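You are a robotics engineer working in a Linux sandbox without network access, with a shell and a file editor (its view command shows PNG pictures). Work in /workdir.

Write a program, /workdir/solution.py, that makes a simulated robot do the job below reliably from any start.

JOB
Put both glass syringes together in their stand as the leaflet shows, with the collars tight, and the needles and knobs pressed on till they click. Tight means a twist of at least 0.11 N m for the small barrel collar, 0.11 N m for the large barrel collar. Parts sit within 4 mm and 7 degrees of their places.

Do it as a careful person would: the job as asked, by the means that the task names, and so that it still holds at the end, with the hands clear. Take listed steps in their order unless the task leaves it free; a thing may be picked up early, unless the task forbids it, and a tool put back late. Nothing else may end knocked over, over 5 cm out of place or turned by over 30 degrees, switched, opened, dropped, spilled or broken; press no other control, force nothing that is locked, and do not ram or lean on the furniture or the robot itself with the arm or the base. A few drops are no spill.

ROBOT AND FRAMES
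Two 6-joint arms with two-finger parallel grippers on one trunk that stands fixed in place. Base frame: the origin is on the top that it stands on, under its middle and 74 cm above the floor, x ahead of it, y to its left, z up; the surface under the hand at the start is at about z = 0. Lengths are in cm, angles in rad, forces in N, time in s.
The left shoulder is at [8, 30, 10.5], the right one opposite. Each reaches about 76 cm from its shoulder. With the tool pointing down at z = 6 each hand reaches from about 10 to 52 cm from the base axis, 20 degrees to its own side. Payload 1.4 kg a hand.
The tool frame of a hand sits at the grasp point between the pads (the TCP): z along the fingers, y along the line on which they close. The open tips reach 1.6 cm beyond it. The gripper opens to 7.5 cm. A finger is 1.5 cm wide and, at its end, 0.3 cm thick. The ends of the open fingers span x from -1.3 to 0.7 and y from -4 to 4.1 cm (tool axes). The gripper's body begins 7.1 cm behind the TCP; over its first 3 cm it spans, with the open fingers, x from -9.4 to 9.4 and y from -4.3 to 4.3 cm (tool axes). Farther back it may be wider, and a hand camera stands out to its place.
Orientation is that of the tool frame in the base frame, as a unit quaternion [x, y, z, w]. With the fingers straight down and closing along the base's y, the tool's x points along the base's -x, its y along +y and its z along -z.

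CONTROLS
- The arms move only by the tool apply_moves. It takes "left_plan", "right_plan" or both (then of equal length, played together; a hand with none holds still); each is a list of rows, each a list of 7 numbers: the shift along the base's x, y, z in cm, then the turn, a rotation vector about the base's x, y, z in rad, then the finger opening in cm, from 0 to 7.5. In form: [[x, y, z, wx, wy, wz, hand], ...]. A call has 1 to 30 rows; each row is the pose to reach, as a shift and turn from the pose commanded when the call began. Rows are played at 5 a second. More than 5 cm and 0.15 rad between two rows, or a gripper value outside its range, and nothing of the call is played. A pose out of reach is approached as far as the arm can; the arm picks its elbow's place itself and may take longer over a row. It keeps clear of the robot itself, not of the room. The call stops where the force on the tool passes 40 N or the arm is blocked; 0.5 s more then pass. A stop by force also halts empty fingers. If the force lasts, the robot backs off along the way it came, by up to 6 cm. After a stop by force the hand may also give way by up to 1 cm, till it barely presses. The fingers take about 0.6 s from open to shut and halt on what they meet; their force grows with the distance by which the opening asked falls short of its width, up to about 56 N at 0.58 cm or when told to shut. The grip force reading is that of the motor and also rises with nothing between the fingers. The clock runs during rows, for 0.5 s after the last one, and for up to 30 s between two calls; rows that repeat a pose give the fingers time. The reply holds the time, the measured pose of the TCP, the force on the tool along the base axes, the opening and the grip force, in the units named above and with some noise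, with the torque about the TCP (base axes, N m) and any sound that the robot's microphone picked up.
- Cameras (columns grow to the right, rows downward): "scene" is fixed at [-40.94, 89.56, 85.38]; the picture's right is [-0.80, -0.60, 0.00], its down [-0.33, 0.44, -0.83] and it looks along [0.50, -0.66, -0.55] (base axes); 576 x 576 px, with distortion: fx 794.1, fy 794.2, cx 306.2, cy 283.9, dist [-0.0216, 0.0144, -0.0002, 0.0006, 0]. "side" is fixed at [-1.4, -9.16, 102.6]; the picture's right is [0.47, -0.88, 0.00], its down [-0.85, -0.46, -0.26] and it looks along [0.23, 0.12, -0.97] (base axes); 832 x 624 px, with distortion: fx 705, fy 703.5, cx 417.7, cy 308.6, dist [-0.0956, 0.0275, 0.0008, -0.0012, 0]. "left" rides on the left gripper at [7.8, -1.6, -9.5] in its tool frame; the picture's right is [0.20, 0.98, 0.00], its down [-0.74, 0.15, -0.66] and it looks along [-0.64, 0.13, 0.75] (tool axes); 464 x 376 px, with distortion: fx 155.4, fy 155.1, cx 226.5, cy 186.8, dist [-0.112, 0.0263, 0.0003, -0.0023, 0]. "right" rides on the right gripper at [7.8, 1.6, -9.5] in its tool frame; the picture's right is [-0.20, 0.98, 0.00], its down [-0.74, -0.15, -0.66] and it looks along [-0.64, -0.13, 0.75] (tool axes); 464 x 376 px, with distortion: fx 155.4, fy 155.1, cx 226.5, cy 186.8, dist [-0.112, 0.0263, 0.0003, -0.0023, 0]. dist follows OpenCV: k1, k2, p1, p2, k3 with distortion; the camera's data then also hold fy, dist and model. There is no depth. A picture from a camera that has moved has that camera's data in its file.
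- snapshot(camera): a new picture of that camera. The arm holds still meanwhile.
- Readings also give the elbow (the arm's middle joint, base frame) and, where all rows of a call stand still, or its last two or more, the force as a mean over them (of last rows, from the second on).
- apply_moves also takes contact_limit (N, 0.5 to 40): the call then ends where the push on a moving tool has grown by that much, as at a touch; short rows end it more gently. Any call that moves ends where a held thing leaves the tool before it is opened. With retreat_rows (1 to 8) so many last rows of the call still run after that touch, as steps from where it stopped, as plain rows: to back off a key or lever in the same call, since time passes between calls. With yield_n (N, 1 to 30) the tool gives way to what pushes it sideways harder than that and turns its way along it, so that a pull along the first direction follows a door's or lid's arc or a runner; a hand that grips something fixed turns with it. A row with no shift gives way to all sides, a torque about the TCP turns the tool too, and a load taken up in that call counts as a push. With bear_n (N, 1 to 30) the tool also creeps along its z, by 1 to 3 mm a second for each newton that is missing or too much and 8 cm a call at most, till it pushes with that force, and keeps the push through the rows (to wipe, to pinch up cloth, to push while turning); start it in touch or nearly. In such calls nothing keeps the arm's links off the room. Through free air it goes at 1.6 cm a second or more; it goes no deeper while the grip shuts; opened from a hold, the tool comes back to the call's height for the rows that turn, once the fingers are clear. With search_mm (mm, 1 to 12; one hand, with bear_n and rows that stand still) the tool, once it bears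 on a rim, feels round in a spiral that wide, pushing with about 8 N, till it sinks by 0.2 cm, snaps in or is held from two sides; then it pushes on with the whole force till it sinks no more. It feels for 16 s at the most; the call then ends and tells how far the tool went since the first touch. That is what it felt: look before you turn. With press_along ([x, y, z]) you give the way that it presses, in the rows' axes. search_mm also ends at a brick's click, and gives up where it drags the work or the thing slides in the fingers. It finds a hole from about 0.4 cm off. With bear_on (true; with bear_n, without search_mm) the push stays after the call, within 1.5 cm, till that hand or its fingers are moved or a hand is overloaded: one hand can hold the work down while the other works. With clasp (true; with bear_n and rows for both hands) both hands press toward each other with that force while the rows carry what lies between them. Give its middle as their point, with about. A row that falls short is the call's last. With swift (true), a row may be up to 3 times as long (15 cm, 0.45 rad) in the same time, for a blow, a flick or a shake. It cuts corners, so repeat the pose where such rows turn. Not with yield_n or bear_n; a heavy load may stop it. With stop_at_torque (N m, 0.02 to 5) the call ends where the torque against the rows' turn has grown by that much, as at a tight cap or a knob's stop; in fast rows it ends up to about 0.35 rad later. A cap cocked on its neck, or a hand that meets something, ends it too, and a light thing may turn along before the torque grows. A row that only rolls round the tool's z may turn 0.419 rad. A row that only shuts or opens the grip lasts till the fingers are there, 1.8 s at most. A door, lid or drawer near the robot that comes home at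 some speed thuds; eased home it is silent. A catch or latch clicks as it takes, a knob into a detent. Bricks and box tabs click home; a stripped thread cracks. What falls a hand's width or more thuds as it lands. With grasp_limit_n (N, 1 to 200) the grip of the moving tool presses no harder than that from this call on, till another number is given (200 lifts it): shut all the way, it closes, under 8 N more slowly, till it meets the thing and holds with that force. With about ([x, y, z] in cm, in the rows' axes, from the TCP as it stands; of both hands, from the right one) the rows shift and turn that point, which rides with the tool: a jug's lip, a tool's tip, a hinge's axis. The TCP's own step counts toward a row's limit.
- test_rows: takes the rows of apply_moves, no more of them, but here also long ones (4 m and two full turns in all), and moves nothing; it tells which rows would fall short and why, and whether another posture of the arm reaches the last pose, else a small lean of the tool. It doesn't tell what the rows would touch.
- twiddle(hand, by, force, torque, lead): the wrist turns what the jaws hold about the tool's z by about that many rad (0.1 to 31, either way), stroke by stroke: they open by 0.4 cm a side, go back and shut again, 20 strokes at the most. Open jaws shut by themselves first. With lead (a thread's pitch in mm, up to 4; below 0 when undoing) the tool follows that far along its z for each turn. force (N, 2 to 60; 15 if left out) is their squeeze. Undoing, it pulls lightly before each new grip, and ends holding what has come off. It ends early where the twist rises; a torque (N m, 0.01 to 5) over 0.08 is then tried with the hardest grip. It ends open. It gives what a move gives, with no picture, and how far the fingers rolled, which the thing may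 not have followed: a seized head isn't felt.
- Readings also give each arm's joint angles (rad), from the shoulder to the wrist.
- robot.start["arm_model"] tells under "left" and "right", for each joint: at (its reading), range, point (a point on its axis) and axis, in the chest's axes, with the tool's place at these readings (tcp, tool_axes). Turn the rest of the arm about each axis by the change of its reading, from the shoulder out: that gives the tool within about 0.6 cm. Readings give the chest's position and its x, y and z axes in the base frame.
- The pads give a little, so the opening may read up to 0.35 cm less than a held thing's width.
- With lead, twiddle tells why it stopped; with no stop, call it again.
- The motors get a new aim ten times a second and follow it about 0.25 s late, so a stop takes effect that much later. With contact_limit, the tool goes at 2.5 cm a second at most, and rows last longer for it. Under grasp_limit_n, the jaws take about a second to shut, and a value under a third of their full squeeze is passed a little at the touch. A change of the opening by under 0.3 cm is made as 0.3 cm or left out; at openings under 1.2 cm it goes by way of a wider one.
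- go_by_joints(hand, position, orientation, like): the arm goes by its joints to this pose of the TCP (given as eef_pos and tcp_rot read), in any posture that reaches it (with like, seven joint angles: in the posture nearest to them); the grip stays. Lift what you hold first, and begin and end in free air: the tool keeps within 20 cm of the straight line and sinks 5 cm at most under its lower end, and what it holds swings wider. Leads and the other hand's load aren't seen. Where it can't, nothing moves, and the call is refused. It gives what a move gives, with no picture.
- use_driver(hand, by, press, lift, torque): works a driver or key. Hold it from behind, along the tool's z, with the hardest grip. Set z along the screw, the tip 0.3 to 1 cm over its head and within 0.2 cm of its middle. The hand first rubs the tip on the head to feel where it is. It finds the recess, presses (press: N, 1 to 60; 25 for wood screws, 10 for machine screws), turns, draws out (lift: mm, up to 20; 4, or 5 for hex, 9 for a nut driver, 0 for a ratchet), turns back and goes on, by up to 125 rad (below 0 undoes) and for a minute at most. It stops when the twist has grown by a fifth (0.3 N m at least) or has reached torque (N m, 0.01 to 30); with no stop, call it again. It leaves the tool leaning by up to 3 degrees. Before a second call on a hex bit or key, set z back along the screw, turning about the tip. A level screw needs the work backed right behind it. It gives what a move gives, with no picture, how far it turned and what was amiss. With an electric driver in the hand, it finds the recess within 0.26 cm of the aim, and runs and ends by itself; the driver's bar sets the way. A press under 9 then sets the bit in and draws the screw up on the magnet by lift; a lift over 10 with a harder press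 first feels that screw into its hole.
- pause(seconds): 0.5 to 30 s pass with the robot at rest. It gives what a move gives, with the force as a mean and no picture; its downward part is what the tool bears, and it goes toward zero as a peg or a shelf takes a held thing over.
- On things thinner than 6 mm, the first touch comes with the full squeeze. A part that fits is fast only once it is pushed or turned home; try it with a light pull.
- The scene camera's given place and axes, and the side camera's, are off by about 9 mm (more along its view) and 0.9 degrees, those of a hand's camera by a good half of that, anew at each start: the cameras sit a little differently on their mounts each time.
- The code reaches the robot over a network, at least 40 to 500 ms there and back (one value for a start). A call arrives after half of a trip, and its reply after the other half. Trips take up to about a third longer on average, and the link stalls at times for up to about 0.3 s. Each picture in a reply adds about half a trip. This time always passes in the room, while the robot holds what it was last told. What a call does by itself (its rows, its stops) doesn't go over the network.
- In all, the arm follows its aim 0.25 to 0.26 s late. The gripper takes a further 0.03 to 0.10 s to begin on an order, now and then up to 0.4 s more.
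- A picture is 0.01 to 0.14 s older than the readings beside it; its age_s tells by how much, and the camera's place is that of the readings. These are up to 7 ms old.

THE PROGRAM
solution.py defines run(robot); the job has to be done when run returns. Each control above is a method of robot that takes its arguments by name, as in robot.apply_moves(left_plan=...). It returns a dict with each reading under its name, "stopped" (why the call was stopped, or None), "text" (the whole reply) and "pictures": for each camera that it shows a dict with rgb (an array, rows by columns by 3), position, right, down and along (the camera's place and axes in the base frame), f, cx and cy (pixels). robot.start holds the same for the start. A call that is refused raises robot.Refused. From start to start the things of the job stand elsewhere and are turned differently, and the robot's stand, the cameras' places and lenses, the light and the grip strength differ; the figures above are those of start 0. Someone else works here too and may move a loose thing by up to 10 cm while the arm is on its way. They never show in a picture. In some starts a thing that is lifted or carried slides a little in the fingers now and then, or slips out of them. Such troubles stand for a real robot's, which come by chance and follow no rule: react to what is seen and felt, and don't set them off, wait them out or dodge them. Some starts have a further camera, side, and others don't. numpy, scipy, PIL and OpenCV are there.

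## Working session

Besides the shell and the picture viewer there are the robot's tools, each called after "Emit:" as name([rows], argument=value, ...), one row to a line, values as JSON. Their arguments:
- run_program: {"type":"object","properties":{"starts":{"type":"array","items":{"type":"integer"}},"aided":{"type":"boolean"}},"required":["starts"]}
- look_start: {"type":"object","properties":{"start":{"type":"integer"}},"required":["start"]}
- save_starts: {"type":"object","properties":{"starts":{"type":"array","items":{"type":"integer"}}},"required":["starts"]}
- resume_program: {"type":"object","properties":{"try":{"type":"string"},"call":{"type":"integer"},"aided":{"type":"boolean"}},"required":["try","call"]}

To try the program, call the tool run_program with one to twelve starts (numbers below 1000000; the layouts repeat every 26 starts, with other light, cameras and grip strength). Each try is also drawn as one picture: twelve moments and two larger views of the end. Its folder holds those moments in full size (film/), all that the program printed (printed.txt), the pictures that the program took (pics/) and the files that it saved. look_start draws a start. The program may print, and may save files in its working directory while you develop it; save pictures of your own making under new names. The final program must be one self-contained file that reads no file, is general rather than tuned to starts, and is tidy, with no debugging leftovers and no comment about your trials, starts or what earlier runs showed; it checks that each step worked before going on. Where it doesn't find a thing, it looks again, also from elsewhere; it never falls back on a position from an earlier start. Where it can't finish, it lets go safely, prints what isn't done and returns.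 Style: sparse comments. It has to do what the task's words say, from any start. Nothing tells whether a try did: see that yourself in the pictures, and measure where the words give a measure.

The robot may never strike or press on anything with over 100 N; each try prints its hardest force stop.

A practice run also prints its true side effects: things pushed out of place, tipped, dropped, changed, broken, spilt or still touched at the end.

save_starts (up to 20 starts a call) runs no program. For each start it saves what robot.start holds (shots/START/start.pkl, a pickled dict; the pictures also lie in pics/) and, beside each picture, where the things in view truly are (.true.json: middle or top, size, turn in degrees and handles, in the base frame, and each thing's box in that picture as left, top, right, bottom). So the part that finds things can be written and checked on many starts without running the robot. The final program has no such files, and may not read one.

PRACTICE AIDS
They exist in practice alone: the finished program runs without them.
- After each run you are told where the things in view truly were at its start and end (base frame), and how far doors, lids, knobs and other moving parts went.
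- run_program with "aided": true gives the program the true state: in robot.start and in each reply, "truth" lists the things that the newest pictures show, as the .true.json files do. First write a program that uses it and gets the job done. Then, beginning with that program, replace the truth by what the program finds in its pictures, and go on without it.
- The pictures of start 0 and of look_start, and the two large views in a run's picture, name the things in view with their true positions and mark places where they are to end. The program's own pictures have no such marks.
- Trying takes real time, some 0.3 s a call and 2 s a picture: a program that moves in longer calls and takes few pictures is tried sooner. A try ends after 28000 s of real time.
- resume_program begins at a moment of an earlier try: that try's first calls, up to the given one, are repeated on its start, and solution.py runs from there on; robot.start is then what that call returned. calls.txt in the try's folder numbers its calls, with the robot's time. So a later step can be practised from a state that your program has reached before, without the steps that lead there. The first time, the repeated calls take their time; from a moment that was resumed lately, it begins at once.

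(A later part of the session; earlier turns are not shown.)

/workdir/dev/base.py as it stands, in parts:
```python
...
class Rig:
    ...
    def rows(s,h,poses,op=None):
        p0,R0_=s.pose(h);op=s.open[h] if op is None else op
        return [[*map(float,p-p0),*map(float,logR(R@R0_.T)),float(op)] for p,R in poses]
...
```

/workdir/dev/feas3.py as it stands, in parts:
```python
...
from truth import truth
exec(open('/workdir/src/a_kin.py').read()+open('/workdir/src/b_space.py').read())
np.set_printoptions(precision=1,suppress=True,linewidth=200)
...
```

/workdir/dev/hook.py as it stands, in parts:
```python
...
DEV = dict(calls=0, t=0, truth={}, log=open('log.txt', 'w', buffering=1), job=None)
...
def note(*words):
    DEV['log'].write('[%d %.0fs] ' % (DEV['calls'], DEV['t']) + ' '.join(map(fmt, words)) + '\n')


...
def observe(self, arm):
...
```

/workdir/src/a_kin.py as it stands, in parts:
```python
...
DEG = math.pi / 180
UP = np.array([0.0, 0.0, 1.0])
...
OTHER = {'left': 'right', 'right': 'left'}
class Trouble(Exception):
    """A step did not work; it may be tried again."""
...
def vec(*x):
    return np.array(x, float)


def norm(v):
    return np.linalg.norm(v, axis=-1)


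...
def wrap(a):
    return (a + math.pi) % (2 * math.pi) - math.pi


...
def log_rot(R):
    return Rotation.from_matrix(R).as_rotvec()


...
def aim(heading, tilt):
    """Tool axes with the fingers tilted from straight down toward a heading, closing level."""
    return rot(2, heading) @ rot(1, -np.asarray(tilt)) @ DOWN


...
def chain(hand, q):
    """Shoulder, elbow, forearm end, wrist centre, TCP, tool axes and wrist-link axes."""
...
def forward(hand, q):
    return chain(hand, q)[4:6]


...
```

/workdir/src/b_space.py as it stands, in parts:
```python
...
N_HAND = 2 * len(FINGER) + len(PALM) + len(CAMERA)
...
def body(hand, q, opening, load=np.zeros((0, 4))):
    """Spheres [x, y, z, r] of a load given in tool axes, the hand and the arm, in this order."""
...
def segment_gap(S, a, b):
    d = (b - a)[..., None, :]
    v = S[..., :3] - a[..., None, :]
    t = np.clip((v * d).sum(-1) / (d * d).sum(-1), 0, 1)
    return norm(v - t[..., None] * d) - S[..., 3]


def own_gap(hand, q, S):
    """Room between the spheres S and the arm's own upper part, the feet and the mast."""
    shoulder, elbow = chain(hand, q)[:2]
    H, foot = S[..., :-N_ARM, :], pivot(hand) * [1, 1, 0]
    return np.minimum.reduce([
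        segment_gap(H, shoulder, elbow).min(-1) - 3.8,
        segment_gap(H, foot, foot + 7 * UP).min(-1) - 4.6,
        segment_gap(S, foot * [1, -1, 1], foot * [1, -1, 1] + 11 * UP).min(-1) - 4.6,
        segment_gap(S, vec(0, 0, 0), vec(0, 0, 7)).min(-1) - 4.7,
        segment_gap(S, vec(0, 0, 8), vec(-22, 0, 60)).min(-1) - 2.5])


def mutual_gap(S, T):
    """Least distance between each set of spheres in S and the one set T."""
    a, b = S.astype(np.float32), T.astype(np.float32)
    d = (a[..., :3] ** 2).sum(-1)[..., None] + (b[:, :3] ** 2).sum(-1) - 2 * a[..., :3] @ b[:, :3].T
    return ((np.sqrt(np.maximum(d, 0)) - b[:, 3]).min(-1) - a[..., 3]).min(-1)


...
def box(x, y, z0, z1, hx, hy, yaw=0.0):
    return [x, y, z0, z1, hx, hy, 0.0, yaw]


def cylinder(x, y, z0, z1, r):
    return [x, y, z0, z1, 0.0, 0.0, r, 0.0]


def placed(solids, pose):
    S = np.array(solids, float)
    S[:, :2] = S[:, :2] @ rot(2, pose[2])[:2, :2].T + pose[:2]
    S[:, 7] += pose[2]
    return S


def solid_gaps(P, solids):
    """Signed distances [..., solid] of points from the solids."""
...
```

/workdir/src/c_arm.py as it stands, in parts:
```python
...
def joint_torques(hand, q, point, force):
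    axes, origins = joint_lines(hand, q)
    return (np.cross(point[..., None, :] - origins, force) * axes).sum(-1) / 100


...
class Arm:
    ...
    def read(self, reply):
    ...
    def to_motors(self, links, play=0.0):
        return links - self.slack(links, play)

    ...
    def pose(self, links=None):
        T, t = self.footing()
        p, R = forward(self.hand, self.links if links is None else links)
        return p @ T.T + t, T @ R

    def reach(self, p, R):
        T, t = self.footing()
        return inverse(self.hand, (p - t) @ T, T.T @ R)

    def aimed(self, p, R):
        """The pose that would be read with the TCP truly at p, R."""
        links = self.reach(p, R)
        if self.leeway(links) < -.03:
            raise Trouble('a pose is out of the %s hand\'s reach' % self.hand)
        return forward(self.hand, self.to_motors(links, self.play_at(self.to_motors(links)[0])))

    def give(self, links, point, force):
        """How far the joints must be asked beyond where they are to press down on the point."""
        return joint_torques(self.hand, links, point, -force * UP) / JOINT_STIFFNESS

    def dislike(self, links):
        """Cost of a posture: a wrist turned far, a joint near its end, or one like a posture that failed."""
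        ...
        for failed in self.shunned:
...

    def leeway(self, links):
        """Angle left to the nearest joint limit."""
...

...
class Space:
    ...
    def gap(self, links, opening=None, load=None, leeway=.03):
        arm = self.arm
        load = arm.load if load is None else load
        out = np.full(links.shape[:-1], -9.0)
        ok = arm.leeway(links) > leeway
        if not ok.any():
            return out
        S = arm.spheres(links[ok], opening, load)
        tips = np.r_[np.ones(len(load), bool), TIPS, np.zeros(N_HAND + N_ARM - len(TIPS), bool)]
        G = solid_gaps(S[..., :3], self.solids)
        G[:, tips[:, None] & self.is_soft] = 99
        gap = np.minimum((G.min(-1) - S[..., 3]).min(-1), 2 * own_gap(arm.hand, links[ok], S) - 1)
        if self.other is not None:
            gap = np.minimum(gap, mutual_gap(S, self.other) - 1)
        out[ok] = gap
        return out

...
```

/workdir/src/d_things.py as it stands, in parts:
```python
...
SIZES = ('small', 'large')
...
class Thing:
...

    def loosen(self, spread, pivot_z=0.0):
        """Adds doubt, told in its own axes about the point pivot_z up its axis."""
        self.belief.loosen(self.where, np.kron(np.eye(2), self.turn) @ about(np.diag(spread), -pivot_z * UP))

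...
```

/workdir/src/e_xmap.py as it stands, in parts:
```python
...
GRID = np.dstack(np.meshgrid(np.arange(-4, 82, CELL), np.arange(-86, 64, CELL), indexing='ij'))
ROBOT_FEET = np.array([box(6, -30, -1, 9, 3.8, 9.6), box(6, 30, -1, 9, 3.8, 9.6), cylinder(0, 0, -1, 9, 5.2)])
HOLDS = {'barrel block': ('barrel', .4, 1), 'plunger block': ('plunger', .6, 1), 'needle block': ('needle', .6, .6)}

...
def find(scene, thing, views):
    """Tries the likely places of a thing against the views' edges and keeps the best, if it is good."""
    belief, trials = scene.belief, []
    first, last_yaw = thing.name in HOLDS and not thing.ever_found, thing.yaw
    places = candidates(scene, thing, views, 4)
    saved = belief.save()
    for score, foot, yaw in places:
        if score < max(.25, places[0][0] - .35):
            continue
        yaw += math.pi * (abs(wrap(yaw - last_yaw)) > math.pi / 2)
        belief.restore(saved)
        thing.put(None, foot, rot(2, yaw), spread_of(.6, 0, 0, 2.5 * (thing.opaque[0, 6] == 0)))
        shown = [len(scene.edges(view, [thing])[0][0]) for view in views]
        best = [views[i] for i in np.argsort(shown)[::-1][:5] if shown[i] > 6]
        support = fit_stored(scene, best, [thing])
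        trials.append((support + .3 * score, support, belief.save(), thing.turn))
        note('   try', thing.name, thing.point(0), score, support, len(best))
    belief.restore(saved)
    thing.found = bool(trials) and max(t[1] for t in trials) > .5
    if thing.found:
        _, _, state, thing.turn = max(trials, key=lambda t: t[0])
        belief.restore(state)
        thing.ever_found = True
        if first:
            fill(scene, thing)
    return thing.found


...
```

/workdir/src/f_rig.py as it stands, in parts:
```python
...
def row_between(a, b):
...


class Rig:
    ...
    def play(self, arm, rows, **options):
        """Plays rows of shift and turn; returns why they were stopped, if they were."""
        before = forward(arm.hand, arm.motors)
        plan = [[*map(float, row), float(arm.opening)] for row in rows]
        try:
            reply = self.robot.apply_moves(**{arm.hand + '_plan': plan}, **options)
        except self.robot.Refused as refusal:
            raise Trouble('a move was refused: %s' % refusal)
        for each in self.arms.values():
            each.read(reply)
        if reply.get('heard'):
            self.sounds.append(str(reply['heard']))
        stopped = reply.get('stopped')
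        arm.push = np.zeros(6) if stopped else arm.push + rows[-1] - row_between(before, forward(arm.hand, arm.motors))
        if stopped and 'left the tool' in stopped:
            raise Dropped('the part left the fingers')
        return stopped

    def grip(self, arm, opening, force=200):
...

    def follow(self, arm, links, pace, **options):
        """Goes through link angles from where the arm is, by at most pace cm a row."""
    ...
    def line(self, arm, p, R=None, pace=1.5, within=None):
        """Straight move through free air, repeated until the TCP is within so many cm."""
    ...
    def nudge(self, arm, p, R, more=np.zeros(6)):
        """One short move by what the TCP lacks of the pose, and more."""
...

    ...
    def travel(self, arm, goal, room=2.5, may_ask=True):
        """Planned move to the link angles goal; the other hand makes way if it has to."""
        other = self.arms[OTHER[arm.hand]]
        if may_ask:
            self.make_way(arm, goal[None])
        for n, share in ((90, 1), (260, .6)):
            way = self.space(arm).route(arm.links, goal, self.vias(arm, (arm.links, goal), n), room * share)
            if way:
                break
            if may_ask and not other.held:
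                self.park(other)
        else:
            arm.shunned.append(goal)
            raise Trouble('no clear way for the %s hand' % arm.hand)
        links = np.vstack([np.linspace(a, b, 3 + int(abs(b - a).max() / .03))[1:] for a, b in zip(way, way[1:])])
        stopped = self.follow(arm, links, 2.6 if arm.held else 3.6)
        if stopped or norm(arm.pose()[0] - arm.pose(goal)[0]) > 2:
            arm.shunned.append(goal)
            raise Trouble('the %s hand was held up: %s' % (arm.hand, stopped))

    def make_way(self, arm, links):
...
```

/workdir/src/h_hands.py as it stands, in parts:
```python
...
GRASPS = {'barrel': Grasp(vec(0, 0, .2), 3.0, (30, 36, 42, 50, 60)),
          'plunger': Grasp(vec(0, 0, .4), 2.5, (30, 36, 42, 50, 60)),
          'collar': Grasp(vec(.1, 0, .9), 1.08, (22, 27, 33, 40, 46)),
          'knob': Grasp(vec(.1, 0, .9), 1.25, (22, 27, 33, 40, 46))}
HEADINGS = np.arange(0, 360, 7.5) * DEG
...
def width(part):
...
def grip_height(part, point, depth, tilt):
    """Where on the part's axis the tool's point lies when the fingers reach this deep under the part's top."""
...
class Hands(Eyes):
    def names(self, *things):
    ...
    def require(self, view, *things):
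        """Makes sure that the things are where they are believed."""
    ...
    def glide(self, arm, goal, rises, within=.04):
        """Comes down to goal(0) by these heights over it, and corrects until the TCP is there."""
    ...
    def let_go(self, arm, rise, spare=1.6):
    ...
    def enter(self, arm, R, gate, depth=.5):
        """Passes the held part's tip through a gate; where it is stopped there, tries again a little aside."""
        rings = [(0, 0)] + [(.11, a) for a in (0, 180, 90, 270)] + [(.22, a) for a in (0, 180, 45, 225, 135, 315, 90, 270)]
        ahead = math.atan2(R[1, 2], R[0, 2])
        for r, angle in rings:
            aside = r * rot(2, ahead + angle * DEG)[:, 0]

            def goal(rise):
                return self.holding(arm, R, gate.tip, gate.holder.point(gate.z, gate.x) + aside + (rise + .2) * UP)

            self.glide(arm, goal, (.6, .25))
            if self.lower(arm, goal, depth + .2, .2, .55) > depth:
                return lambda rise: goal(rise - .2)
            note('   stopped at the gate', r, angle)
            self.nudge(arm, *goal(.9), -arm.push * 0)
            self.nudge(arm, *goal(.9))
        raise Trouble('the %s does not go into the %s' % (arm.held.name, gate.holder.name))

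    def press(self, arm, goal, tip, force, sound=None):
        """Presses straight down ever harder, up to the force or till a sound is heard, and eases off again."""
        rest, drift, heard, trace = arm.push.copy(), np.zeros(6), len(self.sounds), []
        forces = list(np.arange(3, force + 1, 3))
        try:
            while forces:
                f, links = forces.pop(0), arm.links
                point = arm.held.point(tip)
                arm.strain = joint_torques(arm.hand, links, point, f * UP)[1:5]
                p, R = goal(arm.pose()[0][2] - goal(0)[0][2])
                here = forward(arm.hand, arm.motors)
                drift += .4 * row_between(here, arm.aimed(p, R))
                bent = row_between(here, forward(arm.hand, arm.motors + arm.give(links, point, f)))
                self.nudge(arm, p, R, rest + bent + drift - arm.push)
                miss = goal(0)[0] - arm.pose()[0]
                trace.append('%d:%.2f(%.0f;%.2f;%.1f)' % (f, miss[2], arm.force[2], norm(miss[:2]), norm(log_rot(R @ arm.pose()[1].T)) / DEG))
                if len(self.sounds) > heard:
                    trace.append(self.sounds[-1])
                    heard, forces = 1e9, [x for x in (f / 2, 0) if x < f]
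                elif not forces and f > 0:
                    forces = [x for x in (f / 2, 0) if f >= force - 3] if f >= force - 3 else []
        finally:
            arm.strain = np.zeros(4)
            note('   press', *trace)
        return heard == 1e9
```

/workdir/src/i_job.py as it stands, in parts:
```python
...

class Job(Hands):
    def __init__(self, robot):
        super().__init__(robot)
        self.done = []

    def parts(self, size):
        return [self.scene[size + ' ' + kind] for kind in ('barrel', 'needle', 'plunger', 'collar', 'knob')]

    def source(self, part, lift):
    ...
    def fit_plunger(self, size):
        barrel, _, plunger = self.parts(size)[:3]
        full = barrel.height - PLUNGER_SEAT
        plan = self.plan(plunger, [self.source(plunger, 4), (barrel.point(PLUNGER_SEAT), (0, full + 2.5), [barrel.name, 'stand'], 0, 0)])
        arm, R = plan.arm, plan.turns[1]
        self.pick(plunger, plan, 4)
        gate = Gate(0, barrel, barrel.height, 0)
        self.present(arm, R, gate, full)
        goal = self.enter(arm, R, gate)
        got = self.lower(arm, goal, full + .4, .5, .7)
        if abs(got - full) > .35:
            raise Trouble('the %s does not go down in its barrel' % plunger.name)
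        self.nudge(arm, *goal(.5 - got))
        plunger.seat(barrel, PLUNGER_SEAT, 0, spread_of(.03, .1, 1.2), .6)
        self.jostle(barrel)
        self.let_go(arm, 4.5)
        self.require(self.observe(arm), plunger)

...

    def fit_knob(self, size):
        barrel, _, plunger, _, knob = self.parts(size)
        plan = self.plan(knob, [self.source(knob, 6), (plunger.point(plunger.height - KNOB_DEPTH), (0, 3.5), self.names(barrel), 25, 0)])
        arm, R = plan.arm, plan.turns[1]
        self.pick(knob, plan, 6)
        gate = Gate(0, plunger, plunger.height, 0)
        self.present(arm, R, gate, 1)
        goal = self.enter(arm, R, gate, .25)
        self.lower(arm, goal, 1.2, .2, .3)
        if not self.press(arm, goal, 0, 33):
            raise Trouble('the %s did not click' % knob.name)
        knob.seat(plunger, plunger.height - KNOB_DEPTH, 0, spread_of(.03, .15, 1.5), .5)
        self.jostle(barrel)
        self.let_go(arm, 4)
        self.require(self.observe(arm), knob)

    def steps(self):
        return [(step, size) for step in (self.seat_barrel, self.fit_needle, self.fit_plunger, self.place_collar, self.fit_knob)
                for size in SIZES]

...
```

```bash
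cd /workdir; python3 - <<'E'
import re
def sub(f,a,b,n=1):
    s=open(f).read(); assert a in s,(f,a); open(f,'w').write(s.replace(a,b,n))
s=open('src/b_space.py').read()
i,j=s.index('def own_gap'),s.index('def mutual_gap')
s=s[:i]+'''def own_gap(hand, q):
    """Room before the robot would refuse the posture: it keeps the wide-open hand off its own body."""
    shoulder, elbow = chain(hand, q)[:2]
    S = body(hand, q, 7.5)
    H = S[..., :N_HAND, :]
    return np.minimum.reduce([
        segment_gap(H, shoulder, elbow).min(-1) - 3.3,
        (norm(H[..., :3] - shoulder[..., None, :]) - H[..., 3]).min(-1) - 4.5,
        (solid_gaps(H[..., :3], ROBOT_FEET).min(-1) - H[..., 3]).min(-1),
        segment_gap(S, vec(0, 0, 8), vec(-22, 0, 60)).min(-1) - 2.7])


'''+s[j:]
s=s.replace('''def placed(solids, pose):''','''ROBOT_FEET = np.array([cylinder(0, 0, -1, 10, 4.4)] + [solid for y in (-30, 30) for solid in
                                                       (box(6.4, y, -1, 5, 3.6, 10.9), cylinder(6, y, -1, 11, 4))])


def placed(solids, pose):''')
open('src/b_space.py','w').write(s)
sub('src/e_xmap.py',"ROBOT_FEET = np.array([box(6, -30, -1, 9, 3.8, 9.6), box(6, 30, -1, 9, 3.8, 9.6), cylinder(0, 0, -1, 9, 5.2)])\n","")
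sub('src/e_xmap.py',"max(.25, places[0][0] - .35)","max(.18, places[0][0] - .35)")
sub('src/c_arm.py',"2 * own_gap(arm.hand, links[ok], S) - 1)","2 * own_gap(arm.hand, arm.to_motors(links[ok])) - 1.4)")
sub('src/f_rig.py',"""        stopped = reply.get('stopped')
        arm.push = np.zeros(6) if stopped else arm.push + rows[-1] - row_between(before, forward(arm.hand, arm.motors))
""","""        stopped = reply.get('stopped') or ('out of reach' if 'out of reach' in reply['text'] else None)
        arm.push = np.zeros(6) if stopped else arm.push + rows[-1] - row_between(before, forward(arm.hand, arm.motors))
""")
sub('src/f_rig.py',"""        if may_ask:
            self.make_way(arm, goal[None])
""","""        if arm.leeway(goal) < 0:
            raise Trouble('a pose is out of the %s hand\\'s reach' % arm.hand)
        if may_ask:
            self.make_way(arm, goal[None])
""")
s=open('src/h_hands.py').read()
s=s[:s.index('    def press(')]+'''    def press(self, arm, goal, tip, force):
        """Presses straight down ever harder, till a click or up to the force, and eases off. Tells if it clicked."""
        rest, drift, heard = arm.push.copy(), np.zeros(6), len(self.sounds)

        def bear(push):
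            links, point = arm.links, arm.held.point(tip)
            arm.strain = joint_torques(arm.hand, links, point, push * UP)[1:5]
            p, R = goal(arm.pose()[0][2] - goal(0)[0][2])
            here = forward(arm.hand, arm.motors)
            drift[:] += .4 * row_between(here, arm.aimed(p, R))
            bent = row_between(here, forward(arm.hand, arm.motors + arm.give(links, point, push)))
            self.nudge(arm, p, R, rest + bent + drift - arm.push)
            miss = goal(0)[0] - arm.pose()[0]
            note('     press %d: %.2f (%.0f; %.2f; %.1f)' % (push, miss[2], arm.force[2], norm(miss[:2]), norm(log_rot(R @ arm.pose()[1].T)) / DEG))
            return norm(miss[:2]) < .6

        def clicked():
            return any('snap' in sound or 'click' in sound for sound in self.sounds[heard:])

        try:
            for push in range(3, force + 1, 3):
                if not bear(push) or clicked():
                    break
            bear(push / 2)
            bear(0)
        finally:
            arm.strain = np.zeros(4)
        return clicked()
'''
s=s.replace("            self.nudge(arm, *goal(.9), -arm.push * 0)\n","            self.nudge(arm, *goal(.9))\n")
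open('src/h_hands.py','w').write(s)
sub('src/i_job.py',"(0, full + 2.5), [barrel.name, 'stand'], 0, 0)","(0, full + 2.5), self.names(barrel) + ['stand'], 0, 0)")
sub('src/i_job.py',"self.place_collar, self.fit_knob)\n                for size in SIZES]","self.place_collar, self.tighten_collar, self.fit_knob)\n                for size in SIZES]")
sub('src/i_job.py',"class Job(Hands):","class Job(Wrists):")
sub('src/i_job.py',"    def fit_knob(","""    def tighten_collar(self, size):
        barrel, _, _, collar, _ = self.parts(size)
        self.screw(barrel, collar)

    def fit_knob(""")
E
cat > src/h_screw.py <<'E'


# ---------------------------------------------------------------- screwing with two hands

HOLD_POINT, HOLD_HEIGHT, PITCH = vec(0, 0, .85), 4.45, .15
Screwing = collections.namedtuple('Screwing', 'holder hold turner tilt first last')


class Wrists(Hands):
    def hold_pose(self, barrel, R, back=0.0):
        return barrel.point(HOLD_HEIGHT) - R @ (HOLD_POINT + back * UP) + .25 * max(back - 2, 0) * UP, R

    def turn_pose(self, collar, heading, tilt, rise=0.0):
        grasp, R = GRASPS['collar'], aim(heading, tilt)
        height = grip_height(collar, grasp.point, grasp.depth - .15, tilt)
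        return collar.point(height) + rise * UP - R @ grasp.point, R

    def plan_screwing(self, barrel, collar):
        """Picks the hand that holds the barrel, and the longest stroke beside it for the hand that turns."""
        best, soft = (-30, None), self.names(barrel)
        for holder in self.arms.values():
            turner = self.arms[OTHER[holder.hand]]
            strokes, space = [], self.space(turner, soft, alone=True)
            for tilt in vec(35, 27, 43, 51) * DEG:
                links = np.array([turner.reach(*self.turn_pose(collar, HEADINGS, tilt, rise)) for rise in (-.3, 5)])
                gap = space.gap(links, width(collar) + 1.6, leeway=.06).min(0)
                free = gap > .5
                strokes.append((tilt, free, turner.spheres(links[:, free], width(collar) + .9),
                                np.minimum(gap, 2) - turner.dislike(links).max(0)))
            space = self.space(holder, soft + ['stand'], alone=True)
            for tilt in vec(84, 92, 76, 68) * DEG:
                R = aim(HEADINGS, tilt)
                links = np.array([holder.reach(*self.hold_pose(barrel, R, back)) for back in (0, 2.5, 5)])
                gap = space.gap(links, width(barrel) + 1.8, leeway=.05).min(0)
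                ease = np.minimum(gap, 2) - holder.dislike(links).max(0)
                for i in np.flatnonzero(gap > .5):
                    S = holder.spheres(links[0, i], width(barrel))
                    for turn_tilt, free, spheres, turn_ease in strokes:
                        clear = free.copy()
                        clear[free] = mutual_gap(spheres, S).min(0) > .25
                        for count in range(3, 11):
                            window = (np.arange(len(HEADINGS))[:, None] + np.arange(count + 1)) % len(HEADINGS)
                            score = np.where(clear[window].all(1), ease[i] + turn_ease[window].min(1), -99)
                            score += 3 * math.log(count) - abs(turn_tilt - 35 * DEG) - abs(tilt - 84 * DEG)
                            if score.max() > best[0]:
                                last = HEADINGS[score.argmax()]
                                best = score.max(), Screwing(holder, R[i], turner, turn_tilt, last + count * HEADINGS[1], last)
        if best[1] is None:
            raise Trouble('the hands have no room to turn the ' + collar.name)
        plan = best[1]
        note('plan screwing', plan.holder.hand, best[0], math.acos(-plan.hold[2, 2]) / DEG, math.atan2(plan.hold[1, 2], plan.hold[0, 2]) / DEG, vec(*plan[3:]) / DEG)
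        return plan

    def hold_barrel(self, barrel, arm, R):
        self.grip(arm, width(barrel) + 1.8)
        self.make_way(arm, arm.reach(*self.hold_pose(barrel, R))[None])
        self.travel(arm, arm.reach(*self.hold_pose(barrel, R, 5)))
        self.require(self.observe(arm), barrel)
        self.line(arm, *self.hold_pose(barrel, R, 2.5))
        self.require(self.observe(arm), barrel)
        self.glide(arm, lambda back: self.hold_pose(barrel, R, back), (2, 1.2, .5), .06)
        self.grip(arm, 0, 20)
        self.grip(arm, 0)
        note('   holder width', arm.width, arm.force, arm.torque)
        if not -.33 < arm.width - width(barrel) < .1:
            raise Trouble('the fingers did not close on the ' + barrel.name)

    def sweep_round(self, plan, collar, start, end, pace, sink=0.0, **options):
        """Swings the turning hand about the collar's axis."""
        t = np.linspace(0, 1, 13)[1:]
        p, R = self.turn_pose(collar, start + t * (end - start), plan.tilt)
        return self.follow(plan.turner, plan.turner.reach(p - sink * t[:, None] * UP, R), pace, **options)

    def screw(self, barrel, collar):
        plan = self.plan_screwing(barrel, collar)
        holder, turner = plan.holder, plan.turner

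        def heading():
            R = turner.pose()[1]
            return plan.last + wrap(math.atan2(R[1, 2], R[0, 2]) - plan.last)

        def goal(rise):
            return self.turn_pose(collar, plan.first, plan.tilt, rise)

        self.hold_barrel(barrel, holder, plan.hold)
        holder.busy = True
        self.grip(turner, width(collar) + 1.6)
        self.travel(turner, turner.reach(*goal(5)), may_ask=False)
        self.require(self.observe(turner), collar)
        self.line(turner, *goal(2))
        self.observe(turner)
        self.glide(turner, goal, (1.2, .5), .06)
        turned = 0
        while turned < 3.5 * 2 * math.pi:
            self.grip(turner, 0, 200 if turned else 20)
            if not turned:
                self.grip(turner, 0)
            before, t0, h0 = heading(), turner.torque[2], holder.torque[2]
            stopped = self.sweep_round(plan, collar, before, plan.last, .9, .12, stop_at_torque=.15)
            turned += before - heading()
            note('   stroke', turner.width, turned / DEG, 'tq', t0, turner.torque[2], h0, holder.torque[2], turner.force, holder.force, stopped, [t['centre'] for t in DEV['truth'] if 'collar' in t['name'] and collar.size in t['name']])
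            collar.shift(-PITCH * (before - heading()) / (2 * math.pi))
            if stopped:
                at = heading()
                for k in range(1, 9):
                    self.play(turner, [row_between(turner.pose(), self.turn_pose(collar, heading() - 1 * DEG, plan.tilt)) * [0, 0, 0, 0, 0, 0] + np.r_[np.cross(-DEG * UP, turner.pose()[0] - collar.point(1)), 0, 0, -DEG]] * 3)
                    note('     further', k, (at - heading()) / DEG, turner.torque[2] - t0, holder.torque[2] - h0, turner.force, holder.force)
                break
            self.grip(turner, width(collar) + .9)
            self.sweep_round(plan, collar, heading(), plan.first, 2)
            self.glide(turner, goal, (), .08)
        self.let_go(turner, 5)
        self.observe(turner)
        self.grip(holder, width(barrel) + 1.8)
        self.line(holder, *self.hold_pose(barrel, plan.hold, 2.5))
        self.line(holder, *self.hold_pose(barrel, plan.hold, 5))
E
python3 - <<'E'
def sub(f,a,b,n=1):
    s=open(f).read(); assert a in s,(f,a); open(f,'w').write(s.replace(a,b,n))
sub('/workdir/src/d_things.py',"    def loosen(self, spread, pivot_z=0.0):","""    def shift(self, up):
        self.belief.x[self.where][:3] += up * self.turn[:, 2]

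    def loosen(self, spread, pivot_z=0.0):""")
E
./build.sh "{}"
```

```text
2007 solution.py
```

Emit:
run_program(starts=[28,30,35,26], aided=true)

```text
start 28: the program ran to its end; ended at 1151 s after 777 calls; force stops 0; side effects: none; picture: runs/025_start28/film.png
truly, at the start (base frame, cm): syringe stand middle [18.6, -9.1, 5.9], turned 179.0 degrees; small syringe barrel middle [37.0, 3.1, 4.1], turned -98.0 degrees; small syringe plunger middle [43.5, -30.1, 5.2], turned -78.0 degrees; large syringe barrel middle [35.7, -6.8, 4.7], turned -98.0 degrees; large syringe plunger middle [45.5, -39.9, 5.8], turned -78.0 degrees; capped syringe needle middle [19.2, 10.0, 3.8], turned -74.0 degrees; small barrel collar middle [27.3, -21.3, 0.7], turned -71.0 degrees; thumb knob middle [35.2, -44.0, 0.8], turned -72.0 degrees; capped syringe needle middle [20.8, 4.2, 3.8], turned -74.0 degrees; large barrel collar middle [18.6, -35.1, 0.7], turned -85.0 degrees; thumb knob middle [35.8, -18.6, 0.8], turned 179.0 degrees; needle block middle [20.0, 7.1, 2.2], turned -74.0 degrees; barrel block middle [36.3, -1.8, 1.7], turned -98.0 degrees; plunger block middle [44.5, -35.0, 0.8], turned -78.0 degrees
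truly, at the end (base frame, cm): syringe stand middle [18.6, -9.1, 5.9], turned 179.0 degrees; small syringe barrel middle [23.6, -9.3, 12.3], turned -128.0 degrees; small syringe plunger middle [23.6, -9.3, 14.5], turned -28.0 degrees; large syringe barrel middle [13.6, -9.0, 12.9], turned -128.0 degrees; large syringe plunger middle [13.6, -9.0, 15.1], turned 4.0 degrees; capped syringe needle middle [23.6, -9.3, 6.1], turned -96.0 degrees; small barrel collar middle [23.6, -9.3, 15.9], turned -38.0 degrees; thumb knob middle [13.6, -9.0, 20.2], turned 18.0 degrees; capped syringe needle middle [13.6, -9.0, 6.1], turned -98.0 degrees; large barrel collar middle [13.6, -9.0, 17.1], turned 92.0 degrees; thumb knob middle [23.6, -9.3, 19.0], turned -151.0 degrees; needle block middle [19.8, 7.3, 2.2], turned -73.0 degrees; barrel block middle [36.3, -1.8, 1.7], turned -98.0 degrees
done 13 ['fit knob (large)'] calls 777 real 1721

start 30: the program ran to its end; ended at 444 s after 384 calls; force stops 0; side effects: none; picture: runs/025_start30/film.png
truly, at the start (base frame, cm): syringe stand middle [28.5, -1.9, 5.9], turned 164.0 degrees; small syringe barrel middle [40.6, 21.0, 4.1], turned -82.0 degrees; small syringe plunger middle [37.0, -16.5, 5.2], turned -84.0 degrees; large syringe barrel middle [42.0, 11.0, 4.7], turned -82.0 degrees; large syringe plunger middle [38.1, -26.4, 5.8], turned -84.0 degrees; capped syringe needle middle [23.0, 24.3, 3.8], turned -80.0 degrees; small barrel collar middle [26.0, -14.6, 0.7], turned -74.0 degrees; thumb knob middle [22.1, -46.8, 0.8], turned -51.0 degrees; capped syringe needle middle [24.0, 18.4, 3.8], turned -80.0 degrees; large barrel collar middle [26.5, -27.2, 0.7], turned -63.0 degrees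; thumb knob middle [30.0, -20.8, 0.8], turned 32.0 degrees; plunger block middle [37.6, -21.4, 0.8], turned -84.0 degrees; barrel block middle [41.3, 16.0, 1.7], turned -82.0 degrees; needle block middle [23.5, 21.3, 2.2], turned -80.0 degrees; leaflet middle [61.9, -3.4, 13.3], turned -90.0 degrees
truly, at the end (base frame, cm): syringe stand middle [28.5, -1.9, 5.9], turned 164.0 degrees; small syringe barrel middle [33.3, -3.2, 12.3], turned -120.0 degrees; small syringe plunger middle [33.3, -3.2, 14.5], turned -60.0 degrees; large syringe barrel middle [23.7, -0.5, 12.9], turned -112.0 degrees; large syringe plunger middle [37.9, -26.4, 5.8], turned -87.0 degrees; capped syringe needle middle [33.3, -3.2, 6.1], turned -131.0 degrees; small barrel collar middle [26.0, -14.6, 0.7], turned -74.0 degrees; thumb knob middle [22.1, -46.8, 0.8], turned -51.0 degrees; capped syringe needle middle [23.6, -0.4, 6.1], turned -100.0 degrees; large barrel collar middle [26.5, -27.2, 0.7], turned -63.0 degrees; thumb knob middle [30.0, -20.8, 0.8], turned 32.0 degrees; plunger block middle [37.5, -21.5, 0.8], turned -84.0 degrees; needle block middle [22.8, 21.9, 2.2], turned -79.0 degrees; leaflet middle [61.9, -3.4, 13.3], turned -90.0 degrees; barrel block middle [41.2, 16.0, 1.7], turned -82.0 degrees
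fit plunger (large): the part left the fingers
Not finished: the part left the fingers
done 6 ['fit plunger (small)'] calls 384 real 503

start 35: the program ran to its end; ended at 387 s after 321 calls; force stops 0; side effects: sy barrel large is still touched; picture: runs/025_start35/film.png
truly, at the start (base frame, cm): syringe stand middle [39.4, 13.6, 5.9], turned -65.0 degrees; small syringe barrel middle [42.3, 41.0, 4.1], turned -69.0 degrees; small syringe plunger middle [38.3, -8.8, 5.2], turned -97.0 degrees; large syringe barrel middle [45.8, 31.6, 4.7], turned -69.0 degrees; large syringe plunger middle [37.0, -18.8, 5.8], turned -97.0 degrees; capped syringe needle middle [25.3, 29.5, 3.8], turned -84.0 degrees; small barrel collar middle [25.6, -1.1, 0.7], turned -89.0 degrees; thumb knob middle [50.9, -17.4, 0.8], turned 121.0 degrees; capped syringe needle middle [25.9, 23.5, 3.8], turned -84.0 degrees; large barrel collar middle [19.3, -3.5, 0.7], turned -51.0 degrees; thumb knob middle [21.6, 7.1, 0.8], turned 151.0 degrees; barrel block middle [44.0, 36.3, 1.7], turned -69.0 degrees; needle block middle [25.6, 26.5, 2.2], turned -84.0 degrees; plunger block middle [37.6, -13.8, 0.8], turned -97.0 degrees; leaflet middle [62.3, 17.5, 13.3], turned -87.0 degrees
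truly, at the end (base frame, cm): syringe stand middle [39.4, 13.6, 5.9], turned -65.0 degrees; small syringe barrel middle [37.3, 18.1, 12.3], turned -106.0 degrees; small syringe plunger middle [38.3, -8.8, 5.2], turned -97.0 degrees; large syringe barrel middle [41.4, 9.1, 13.6], turned -99.0 degrees; large syringe plunger middle [37.0, -18.8, 5.8], turned -97.0 degrees; capped syringe needle middle [37.3, 18.1, 6.1], turned -107.0 degrees; small barrel collar middle [25.6, -1.1, 0.7], turned -89.0 degrees; thumb knob middle [50.9, -17.4, 0.8], turned 121.0 degrees; capped syringe needle middle [41.5, 9.0, 6.9], turned -97.0 degrees; large barrel collar middle [19.3, -3.5, 0.7], turned -51.0 degrees; thumb knob middle [21.6, 7.1, 0.8], turned 151.0 degrees; plunger block middle [37.6, -13.8, 0.8], turned -97.0 degrees; leaflet middle [62.3, 17.5, 13.3], turned -87.0 degrees; needle block middle [25.1, 26.6, 2.2], turned -84.0 degrees; barrel block middle [44.0, 36.3, 1.7], turned -69.0 degrees
fit needle (large): the large barrel does not go down in its sleeve
Not finished: the large barrel does not go down in its sleeve
done 4 ['fit needle (small)'] calls 321 real 440

start 26: the program ran to its end; ended at 431 s after 264 calls; force stops 0; side effects: sy barrel large is still touched; picture: runs/025_start26/film.png
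truly, at the start (base frame, cm): syringe stand middle [11.4, 13.0, 5.9], turned 177.0 degrees; small syringe barrel middle [34.7, 39.1, 4.1], turned -74.0 degrees; small syringe plunger middle [34.0, -9.6, 5.2], turned -103.0 degrees; large syringe barrel middle [37.5, 29.5, 4.7], turned -74.0 degrees; large syringe plunger middle [31.8, -19.3, 5.8], turned -103.0 degrees; capped syringe needle middle [24.4, 30.2, 3.8], turned -113.0 degrees; small barrel collar middle [20.7, -11.4, 0.7], turned -62.0 degrees; thumb knob middle [41.0, -13.3, 0.8], turned 22.0 degrees; capped syringe needle middle [22.0, 24.7, 3.8], turned -113.0 degrees; large barrel collar middle [13.5, -8.1, 0.7], turned -57.0 degrees; thumb knob middle [30.1, -27.3, 0.8], turned -23.0 degrees; barrel block middle [36.1, 34.3, 1.7], turned -74.0 degrees; needle block middle [23.2, 27.5, 2.2], turned -113.0 degrees; plunger block middle [32.9, -14.5, 0.8], turned -103.0 degrees; leaflet middle [56.1, -2.0, 13.3], turned -90.0 degrees
truly, at the end (base frame, cm): syringe stand middle [11.4, 13.0, 5.9], turned 177.0 degrees; small syringe barrel middle [16.4, 12.7, 12.3], turned -148.0 degrees; small syringe plunger middle [34.0, -9.6, 5.2], turned -103.0 degrees; large syringe barrel middle [24.4, 30.3, 10.7], turned -74.0 degrees; large syringe plunger middle [31.8, -19.3, 5.8], turned -103.0 degrees; capped syringe needle middle [24.3, 30.3, 3.7], turned -117.0 degrees; small barrel collar middle [20.7, -11.4, 0.7], turned -62.0 degrees; thumb knob middle [41.0, -13.3, 0.8], turned 22.0 degrees; capped syringe needle middle [16.4, 12.8, 6.1], turned -166.0 degrees; large barrel collar middle [13.5, -8.1, 0.7], turned -57.0 degrees; thumb knob middle [30.1, -27.3, 0.8], turned -23.0 degrees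; needle block middle [22.9, 27.6, 2.2], turned -117.0 degrees; barrel block middle [36.1, 34.3, 1.7], turned -74.0 degrees; leaflet middle [56.1, -2.0, 13.3], turned -90.0 degrees; plunger block middle [32.9, -14.5, 0.8], turned -103.0 degrees
fit needle (large): out of reach
Not finished: out of reach
done 4 ['fit needle (small)'] calls 264 real 437
```

```bash
cd /workdir; grep -v '   try\|   see\|glide' runs/025_start28/log.txt | sed -n '/DONE fit plunger (small)/,$p' | cut -c1-260
```

```text
[357 484s] === DONE fit plunger (small)
[357 484s] plan large plunger right 2.54 [[36.00 -15.00] [36.00 67.50]]
[372 503s]    width 0.46
[378 515s] no side view: no free place to look from
[385 522s]    lower 0.18/0.06(2;0.05) 0.46/-0.03(1;0.04) 0.65/-0.02(1;0.03) 0.82/-0.04(1;0.11)
[400 536s]    lower 1.04/0.08(2;0.05) 1.51/0.11(0;0.09) 2.00/0.13(2;0.07) 2.51/0.12(2;0.07) 2.93/0.19(-2;0.06) 3.50/0.12(3;0.02) 4.01/0.12(2;0.10) 4.34/0.28(1;0.02) 5.04/0.08(0;0.08) 5.58/0.05(2;0.02) 6.06/0.07(0;0.04) 6.43/0.19(1;0.03) 6.87/0.25(2;0.05) 7.21/
[405 541s] === DONE fit plunger (large)
[405 541s] plan small collar right 2.95 [[22.00 22.50] [22.00 52.50]]
[421 560s]    width 2.70
[426 568s] no side view: no free place to look from
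[433 576s]    lower 0.14/0.04(0;0.07) 0.50/-0.12(1;0.06) 0.66/-0.08(0;0.02) 0.89/-0.11(1;0.07)
[438 580s]    lower 0.14/-0.01(0;0.01) 0.64/-0.31(1;0.03)
[441 583s]    lower 0.51/0.13(0;0.04) 0.54/0.30(2;0.06) 0.56/0.47(4;0.06)
[446 588s] === DONE place collar (small)
[446 588s] plan large collar right 0.65 [[22.00 -105.00] [22.00 67.50]]
[461 608s]    width 3.08
[466 620s] no side view: no free place to look from
[475 628s]    lower 0.33/-0.11(1;0.08) 0.51/-0.09(3;0.07) 0.52/0.10(1;0.12) 0.74/0.08(0;0.08) 0.89/0.09(0;0.07)
[484 637s]    lower -0.04/0.18(1;0.03) 0.15/0.19(1;0.20) 0.44/0.10(2;0.04)
[488 640s]    lower 0.37/0.07(-0;0.06) 0.53/0.11(2;0.02) 0.53/0.31(2;0.04) 0.53/0.51(4;0.03)
[493 645s] === DONE place collar (large)
[493 645s] plan screwing left 10.00 92.00 -52.50 [35.  97.5 22.5]
[510 672s]    holder width 1.86 [ 0.3  0.5 -0.3] [ 0.01 -0.01 -0.01]
[524 697s]    stroke 2.70 74.85 tq -0.08 0.06 0.00 0.00 [ 1.  -0.6  0.2] [-0.2  0.3  0.8] None [[23.70 -9.20 16.10]]
[534 715s]    stroke 2.67 150.33 tq -0.01 0.07 0.03 -0.05 [-0.3 -0.1 -1.8] [-0.3 -0.4 -0.1] None [[23.60 -9.30 16.10]]
[540 730s]    stroke 2.67 224.92 tq -0.01 0.07 0.01 0.00 [-1.2 -0.9 -0.3] [0.  1.3 0.1] None [[23.70 -9.30 16.10]]
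[545 746s]    stroke 2.70 298.87 tq -0.02 0.08 0.00 -0.03 [-0.2 -1.5 -1.3] [ 0.4  0.6 -0.4] None [[23.70 -9.30 16.00]]
[551 760s]    stroke 2.67 373.52 tq 0.02 0.03 0.00 -0.04 [-0.5 -1.5 -0.9] [ 1.2  0.4 -0.9] None [[23.70 -9.30 16.00]]
[556 775s]    stroke 2.67 448.03 tq -0.01 0.03 -0.02 -0.04 [-0.3 -2.6 -0.1] [0.5 0.  1.1] None [[23.70 -9.30 16.00]]
[561 790s]    stroke 2.70 522.71 tq 0.02 0.05 0.01 -0.02 [ 0.8 -1.  -0.7] [-0.4  0.5 -1.1] None [[23.70 -9.30 15.90]]
[567 805s]    stroke 2.67 596.09 tq 0.03 0.09 0.00 -0.03 [-0.4 -1.4 -0.3] [-0.3  0.1  0.3] None [[23.70 -9.30 15.90]]
[574 821s]    stroke 2.67 671.55 tq 0.03 0.02 -0.03 -0.04 [ 0.7 -0.7  0.6] [-0.6  0.7 -0.5] None [[23.70 -9.20 15.90]]
[580 835s]    !! stopped in row 16 (right hand): the torque grew by the amount asked; the commanded pose is now the measured one None
[580 835s]    stroke 2.70 715.46 tq 0.02 -0.07 -0.01 0.11 [-0.4  0.3 -0.5] [-0.7  1.1  0.1] stopped in row 16 (right hand): the torque grew by the amount asked; the commanded pose is now the measured one [[23.60 -9.30 15.90]]
[581 836s]      further 1 0.29 0.06 -0.08 [-0.2 -0.4 -0.4] [-0.1  1.2 -1.5]
[582 837s]      further 2 1.01 0.10 -0.09 [ 1.3 -1.1 -0.3] [-1.1  1.8  0.1]
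[583 839s]      further 3 2.01 0.10 -0.09 [ 0.7 -0.2  0.7] [-0.2  2.4  1. ]
[584 840s]      further 4 2.99 0.13 -0.05 [ 1.1 -0.9  1. ] [-0.5  1.   0.4]
[585 841s]      further 5 4.00 0.19 -0.11 [1.4 0.3 0.5] [-0.7  1.6 -0.7]
[586 842s]      further 6 5.02 0.13 -0.06 [-0.1 -0.6  0.1] [0.  1.1 0.1]
[587 844s]      further 7 6.15 0.15 -0.06 [ 1.4 -0.8 -1.5] [-0.5  1.   0.3]
[588 845s]      further 8 7.27 0.14 -0.14 [ 1.5 -1.2 -1.1] [-1.1  1.5  0.4]
[595 853s] === DONE tighten collar (small)
[595 853s] plan screwing left 10.07 84.00 -82.50 [ 35.  112.5  37.5]
[606 866s]    holder width 2.27 [-1.   0.5 -0.6] [-0.05 -0.05  0.05]
[619 890s]    stroke 3.08 76.26 tq 0.01 0.03 0.04 0.05 [ 2.4 -1.1 -2.2] [-0.1  2.3  0.5] None [[13.60 -9.00 17.30]]
[624 902s]    stroke 3.08 150.82 tq 0.01 0.05 -0.02 0.03 [-0.2 -2.2  0. ] [-1.2  3.   0.4] None [[13.60 -9.00 17.30]]
[630 917s]    stroke 3.08 226.46 tq -0.03 0.04 -0.01 -0.03 [-0.1 -0.7  0.4] [-0.7  1.1  0.1] None [[13.60 -9.00 17.30]]
[636 933s]    stroke 3.08 301.33 tq -0.01 0.07 0.05 -0.02 [ 0.8 -2.5  1.8] [-0.3  1.3 -0.5] None [[13.70 -9.00 17.20]]
[645 950s]    stroke 3.08 376.07 tq -0.02 0.02 -0.01 -0.03 [ 0.9 -1.8  1.7] [-0.8  0.5  0.8] None [[13.70 -9.00 17.20]]
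[650 964s]    stroke 3.08 450.24 tq 0.03 0.06 0.00 -0.01 [1.1 0.  0.4] [-0.1  1.   0.7] None [[13.70 -9.00 17.20]]
[657 982s]    stroke 3.08 525.33 tq 0.01 0.02 0.02 0.01 [-0.3 -1.4 -0.3] [-1.1  2.4  1.3] None [[13.70 -9.00 17.10]]
[663 997s]    stroke 3.08 600.75 tq 0.03 0.05 -0.02 -0.02 [-0.1 -1.1  0.9] [0.6 0.8 0.2] None [[13.70 -9.00 17.10]]
[668 1012s]    stroke 3.08 675.02 tq 0.00 0.01 0.00 0.03 [ 0.7 -1.3 -0.4] [0.1 2.3 1.1] None [[13.70 -9.00 17.10]]
[673 1024s]    !! stopped in row 14 (right hand): the torque grew by the amount asked; the commanded pose is now the measured one None
[673 1024s]    stroke 3.08 712.41 tq -0.05 -0.08 0.02 0.08 [-0.3  0.   0. ] [ 0.3  0.2 -0.7] stopped in row 14 (right hand): the torque grew by the amount asked; the commanded pose is now the measured one [[13.60 -9.00 17.10]]
[674 1025s]      further 1 0.21 0.18 -0.11 [ 0.9 -0.5 -0.3] [-0.6 -0.1 -0.3]
[675 1026s]      further 2 0.81 0.17 -0.10 [2.  0.  1.2] [-0.2  0.9 -0.7]
[676 1027s]      further 3 1.93 0.20 -0.08 [ 0.7  0.2 -0.2] [0.1 0.8 1. ]
[677 1029s]      further 4 2.72 0.16 -0.10 [ 1.8 -0.6  1.4] [ 0.6  0.9 -0.4]
[678 1030s]      further 5 3.93 0.20 -0.11 [ 1.3 -0.1 -0.2] [-0.3  0.9 -0.3]
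[679 1031s]      further 6 4.73 0.19 -0.09 [ 1.7 -0.3 -0.1] [-0.8  1.5  0.3]
[680 1033s]      further 7 6.35 0.24 -0.14 [ 0.8 -0.1 -1.1] [0.4 1.1 0.4]
[681 1034s]      further 8 7.29 0.20 -0.12 [ 0.8 -0.2  0.4] [0.5 1.1 0.7]
[688 1042s] === DONE tighten collar (large)
[688 1042s] plan small knob right 2.85 [[22.00 22.50] [22.00 52.50]]
[704 1062s]    width 2.27
[717 1080s]    lower 0.14/0.06(1;0.04) 0.37/0.04(1;0.03) 0.56/0.03(1;0.03)
[722 1085s]    lower 0.39/0.17(-0;0.03) 0.67/0.09(3;0.08) 0.86/0.10(2;0.02) 0.87/0.29(-1;0.09) 0.88/0.48(3;0.05)
[723 1086s]      press 3: 0.87 (6; 0.08; 0.2)
[724 1087s]      press 6: 0.85 (6; 0.11; 0.1)
[725 1088s]      press 9: 0.83 (11; 0.17; 0.4)
[726 1089s]      press 12: 0.83 (13; 0.23; 0.4)
[727 1090s]    !! None snap
[727 1090s]      press 15: 0.90 (17; 0.15; 0.3)
[728 1091s]      press 7: 0.94 (12; 0.11; 0.1)
[729 1092s]      press 0: 0.99 (1; 0.01; 0.2)
[733 1096s] === DONE fit knob (small)
[733 1096s] plan large knob right 2.35 [[27.00 -22.50] [27.00 67.50]]
[749 1116s]    width 2.30
[763 1136s]    lower 0.23/0.00(-4;0.08) 0.30/0.13(4;0.03) 0.58/0.05(-0;0.03)
[767 1140s]    lower 0.57/0.01(1;0.07) 0.82/-0.03(1;0.08) 0.81/0.18(3;0.06) 0.82/0.36(-0;0.10)
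[768 1141s]      press 3: 0.83 (4; 0.07; 0.3)
[769 1142s]      press 6: 0.82 (9; 0.09; 0.3)
[770 1143s]      press 9: 0.85 (8; 0.14; 0.3)
[771 1144s]    !! None snap
[771 1144s]      press 12: 1.05 (12; 0.19; 0.5)
[772 1146s]      press 6: 0.91 (10; 0.08; 0.4)
[773 1147s]      press 0: 0.97 (1; 0.08; 0.3)
[777 1151s] === DONE fit knob (large)
[777 1151s] PRINT done 13 [fit knob (large)] calls 777 real 1721
```

```bash
cd /workdir; for s in 30 35 26; do echo == $s; grep -v '   try' runs/025_start$s/log.txt | tail -14 | cut -c1-330; done
```

```text
== 30
[342 407s]    glide miss [ 0.   -0.01  0.02] [-0.12  0.14 -0.13]
[347 411s]    lower 0.14/0.08(-2;0.05) 0.22/0.20(-0;0.04) 0.47/0.15(2;0.05) 0.63/0.18(0;0.06) 0.88/0.10(3;0.05)
[360 421s]    lower 1.15/0.03(0;0.06) 1.68/0.00(1;0.09) 2.16/0.02(1;0.07) 2.55/0.13(1;0.06) 2.99/0.19(0;0.02) 3.62/0.06(2;0.01) 4.15/0.03(0;0.05) 4.52/0.16(1;0.02) 5.13/0.06(2;0.05) 5.64/0.05(2;0.08) 6.05/0.13(1;0.04) 6.10/0.58(3;0.11) 6.17/1.01(1;0.09)
[365 425s]    see right ssta 0.65/214 [-0. -0.1 0. ] | pblo 0.71/19 [-0.1 -0.2 0. ] | sbar 0.56/74 [0. -0.2 0. ] | splu 0.58/35 [0. -0.2 -0. ] | lbar 0.69/74 [-0. -0.1 0. ]
[365 425s] === DONE fit plunger (small)
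[365 425s] plan large plunger right 2.74 [[36.00 7.50] [36.00 60.00]]
[368 429s]    see right ssta 0.72/78 [-0. -0.1 0. ] | pblo 0.83/164 [-0.1 -0.2 0. ] | lplu 0.66/82 [-0.1 -0.3 -0. ]
[370 430s]    see right ssta 0.71/71 [-0. -0.2 0. ] | pblo 0.83/167 [-0.1 -0.2 0. ] | lplu 0.66/86 [-0.1 -0.3 -0. ]
[379 438s]    glide miss [ 0.02 -0.03 -0.18] [ 0.02  0.4  -0.06]
[381 441s]    width 0.46
[384 444s]    !! stopped in row 4 (right hand): the held thing left the tool; the commanded pose is now the measured one None
[384 444s] PRINT fit plunger (large): the part left the fingers
[384 444s] PRINT Not finished: the part left the fingers
[384 444s] PRINT done 6 [fit plunger (small)] calls 384 real 503
== 35
[281 346s]      press 12: 0.76 (16; 0.01; 0.3)
[282 347s]      press 6: 0.79 (9; 0.04; 0.2)
[283 348s]      press 0: 0.70 (6; 0.09; 0.4)
[292 356s]    see left ssta 0.65/362 [-0.5 0.  0. ] | bblo 0.83/104 [-0.5 0.2 0. ] | nblo 0.68/99 [-0.5 0.3 0. ] | snee 0.33/20 [-0.4 0.1 0. ]t179 | scol 0.74/30 [-0.6 0. -0. ] | skno 0.69/12 [-0.6 0.2 0. ] | lbar 0.68/102 [-0.3 0.1 0.1]t177 | lnee 0.64/53 [-0.4 0.2 0.1]
[295 363s]    see left ssta 0.73/151 [-0.5 0.1 0. ] | sbar 0.77/18 [-0.5 0.1 0.1] | splu 0.76/40 [-0.7 0.1 -0. ] | lbar 0.64/101 [-0.3 -0. -0. ]t178 | lnee 0.57/54 [-0.4 0.1 0. ]t179
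[298 367s]    see right ssta 0.76/369 [-0.5 0.1 0. ] | sbar 0.58/41 [-0.5 0.2 0.1] | splu 0.60/15 [-0.6 0. -0. ] | snee 0.51/23 [-0.5 0.2 0. ]t179 | lnee 0.65/28 [-0.4 0.  0. ]t178
[306 375s]    glide miss [-0.08  0.   -0.14] [ 0.09  0.   -0.18]
[310 378s]    lower -0.02/0.09(3;0.08) 0.40/-0.14(1;0.04) 0.65/-0.19(0;0.04) 0.79/-0.18(1;0.07)
[313 381s]    glide miss [0.01 0.01 0.  ] [ 0.03 -0.12  0.03]
[317 384s]    lower 0.19/0.01(3;0.05) 0.39/0.02(-0;0.03) 0.58/0.03(0;0.04) 0.84/-0.03(1;0.09)
[321 387s]    lower 0.97/0.01(-0;0.03) 1.08/0.26(2;0.05) 1.21/0.48(0;0.01) 1.51/0.53(1;0.03)
[321 387s] PRINT fit needle (large): the large barrel does not go down in its sleeve
[321 387s] PRINT Not finished: the large barrel does not go down in its sleeve
[321 387s] PRINT done 4 [fit needle (small)] calls 321 real 440
== 26
[226 378s]    see left ssta 0.77/429 [-0.3 0.2 0. ] | sbar 0.72/70 [-0.2 0.2 0. ] | snee 0.61/17 [-0.2 0.2 -0. ]t179 | lbar 0.70/112 [-0.2 0.2 0. ]
[234 389s]    glide miss [ 0.02 -0.03  0.01] [ 0.12  0.09 -0.02]
[236 392s]    width 2.30
[245 406s]    see left ssta 0.75/27 [-0.3 0.1 0. ] | bblo 0.83/129 [-0.4 0.5 0. ] | nblo 0.65/103 [-0.4 0.4 0. ] | lbar 0.66/110 [-0.3 0.4 0.1] | lnee 0.83/27 [-0.3 0.4 -0. ]
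[248 411s]    see right bblo 0.81/140 [-0.4 0.5 0. ] | nblo 0.75/72 [-0.4 0.4 0. ] | lbar 0.60/56 [-0.4 0.4 0.1]t179 | lnee 0.70/26 [-0.3 0.3 -0. ]
[253 417s]    glide miss [0.   0.02 0.02] [-0.09  0.18 -0.03]
[258 423s]    lower -0.00/0.22(-0;0.09) 0.12/0.30(-2;0.01) 0.26/0.35(0;0.04) 0.36/0.46(1;0.05) 0.36/0.64(3;0.08)
[261 426s]    lower 0.20/0.16(3;0.11) 0.29/0.27(1;0.14) 0.27/0.50(6;0.16)
[262 428s]      press 3: 0.43 (6; 0.19; 0.2)
[263 429s]      press 6: 0.56 (10; 0.19; 0.1)
[264 430s]    !! text [left hand out of reach, approached as far as the arm can: row 2 (row 2: the arm would meet the robot's body; short by 0.7 cm and 0.017 rad)]
[264 430s] PRINT fit needle (large): out of reach
[264 430s] PRINT Not finished: out of reach
[264 430s] PRINT done 4 [fit needle (small)] calls 264 real 437
```

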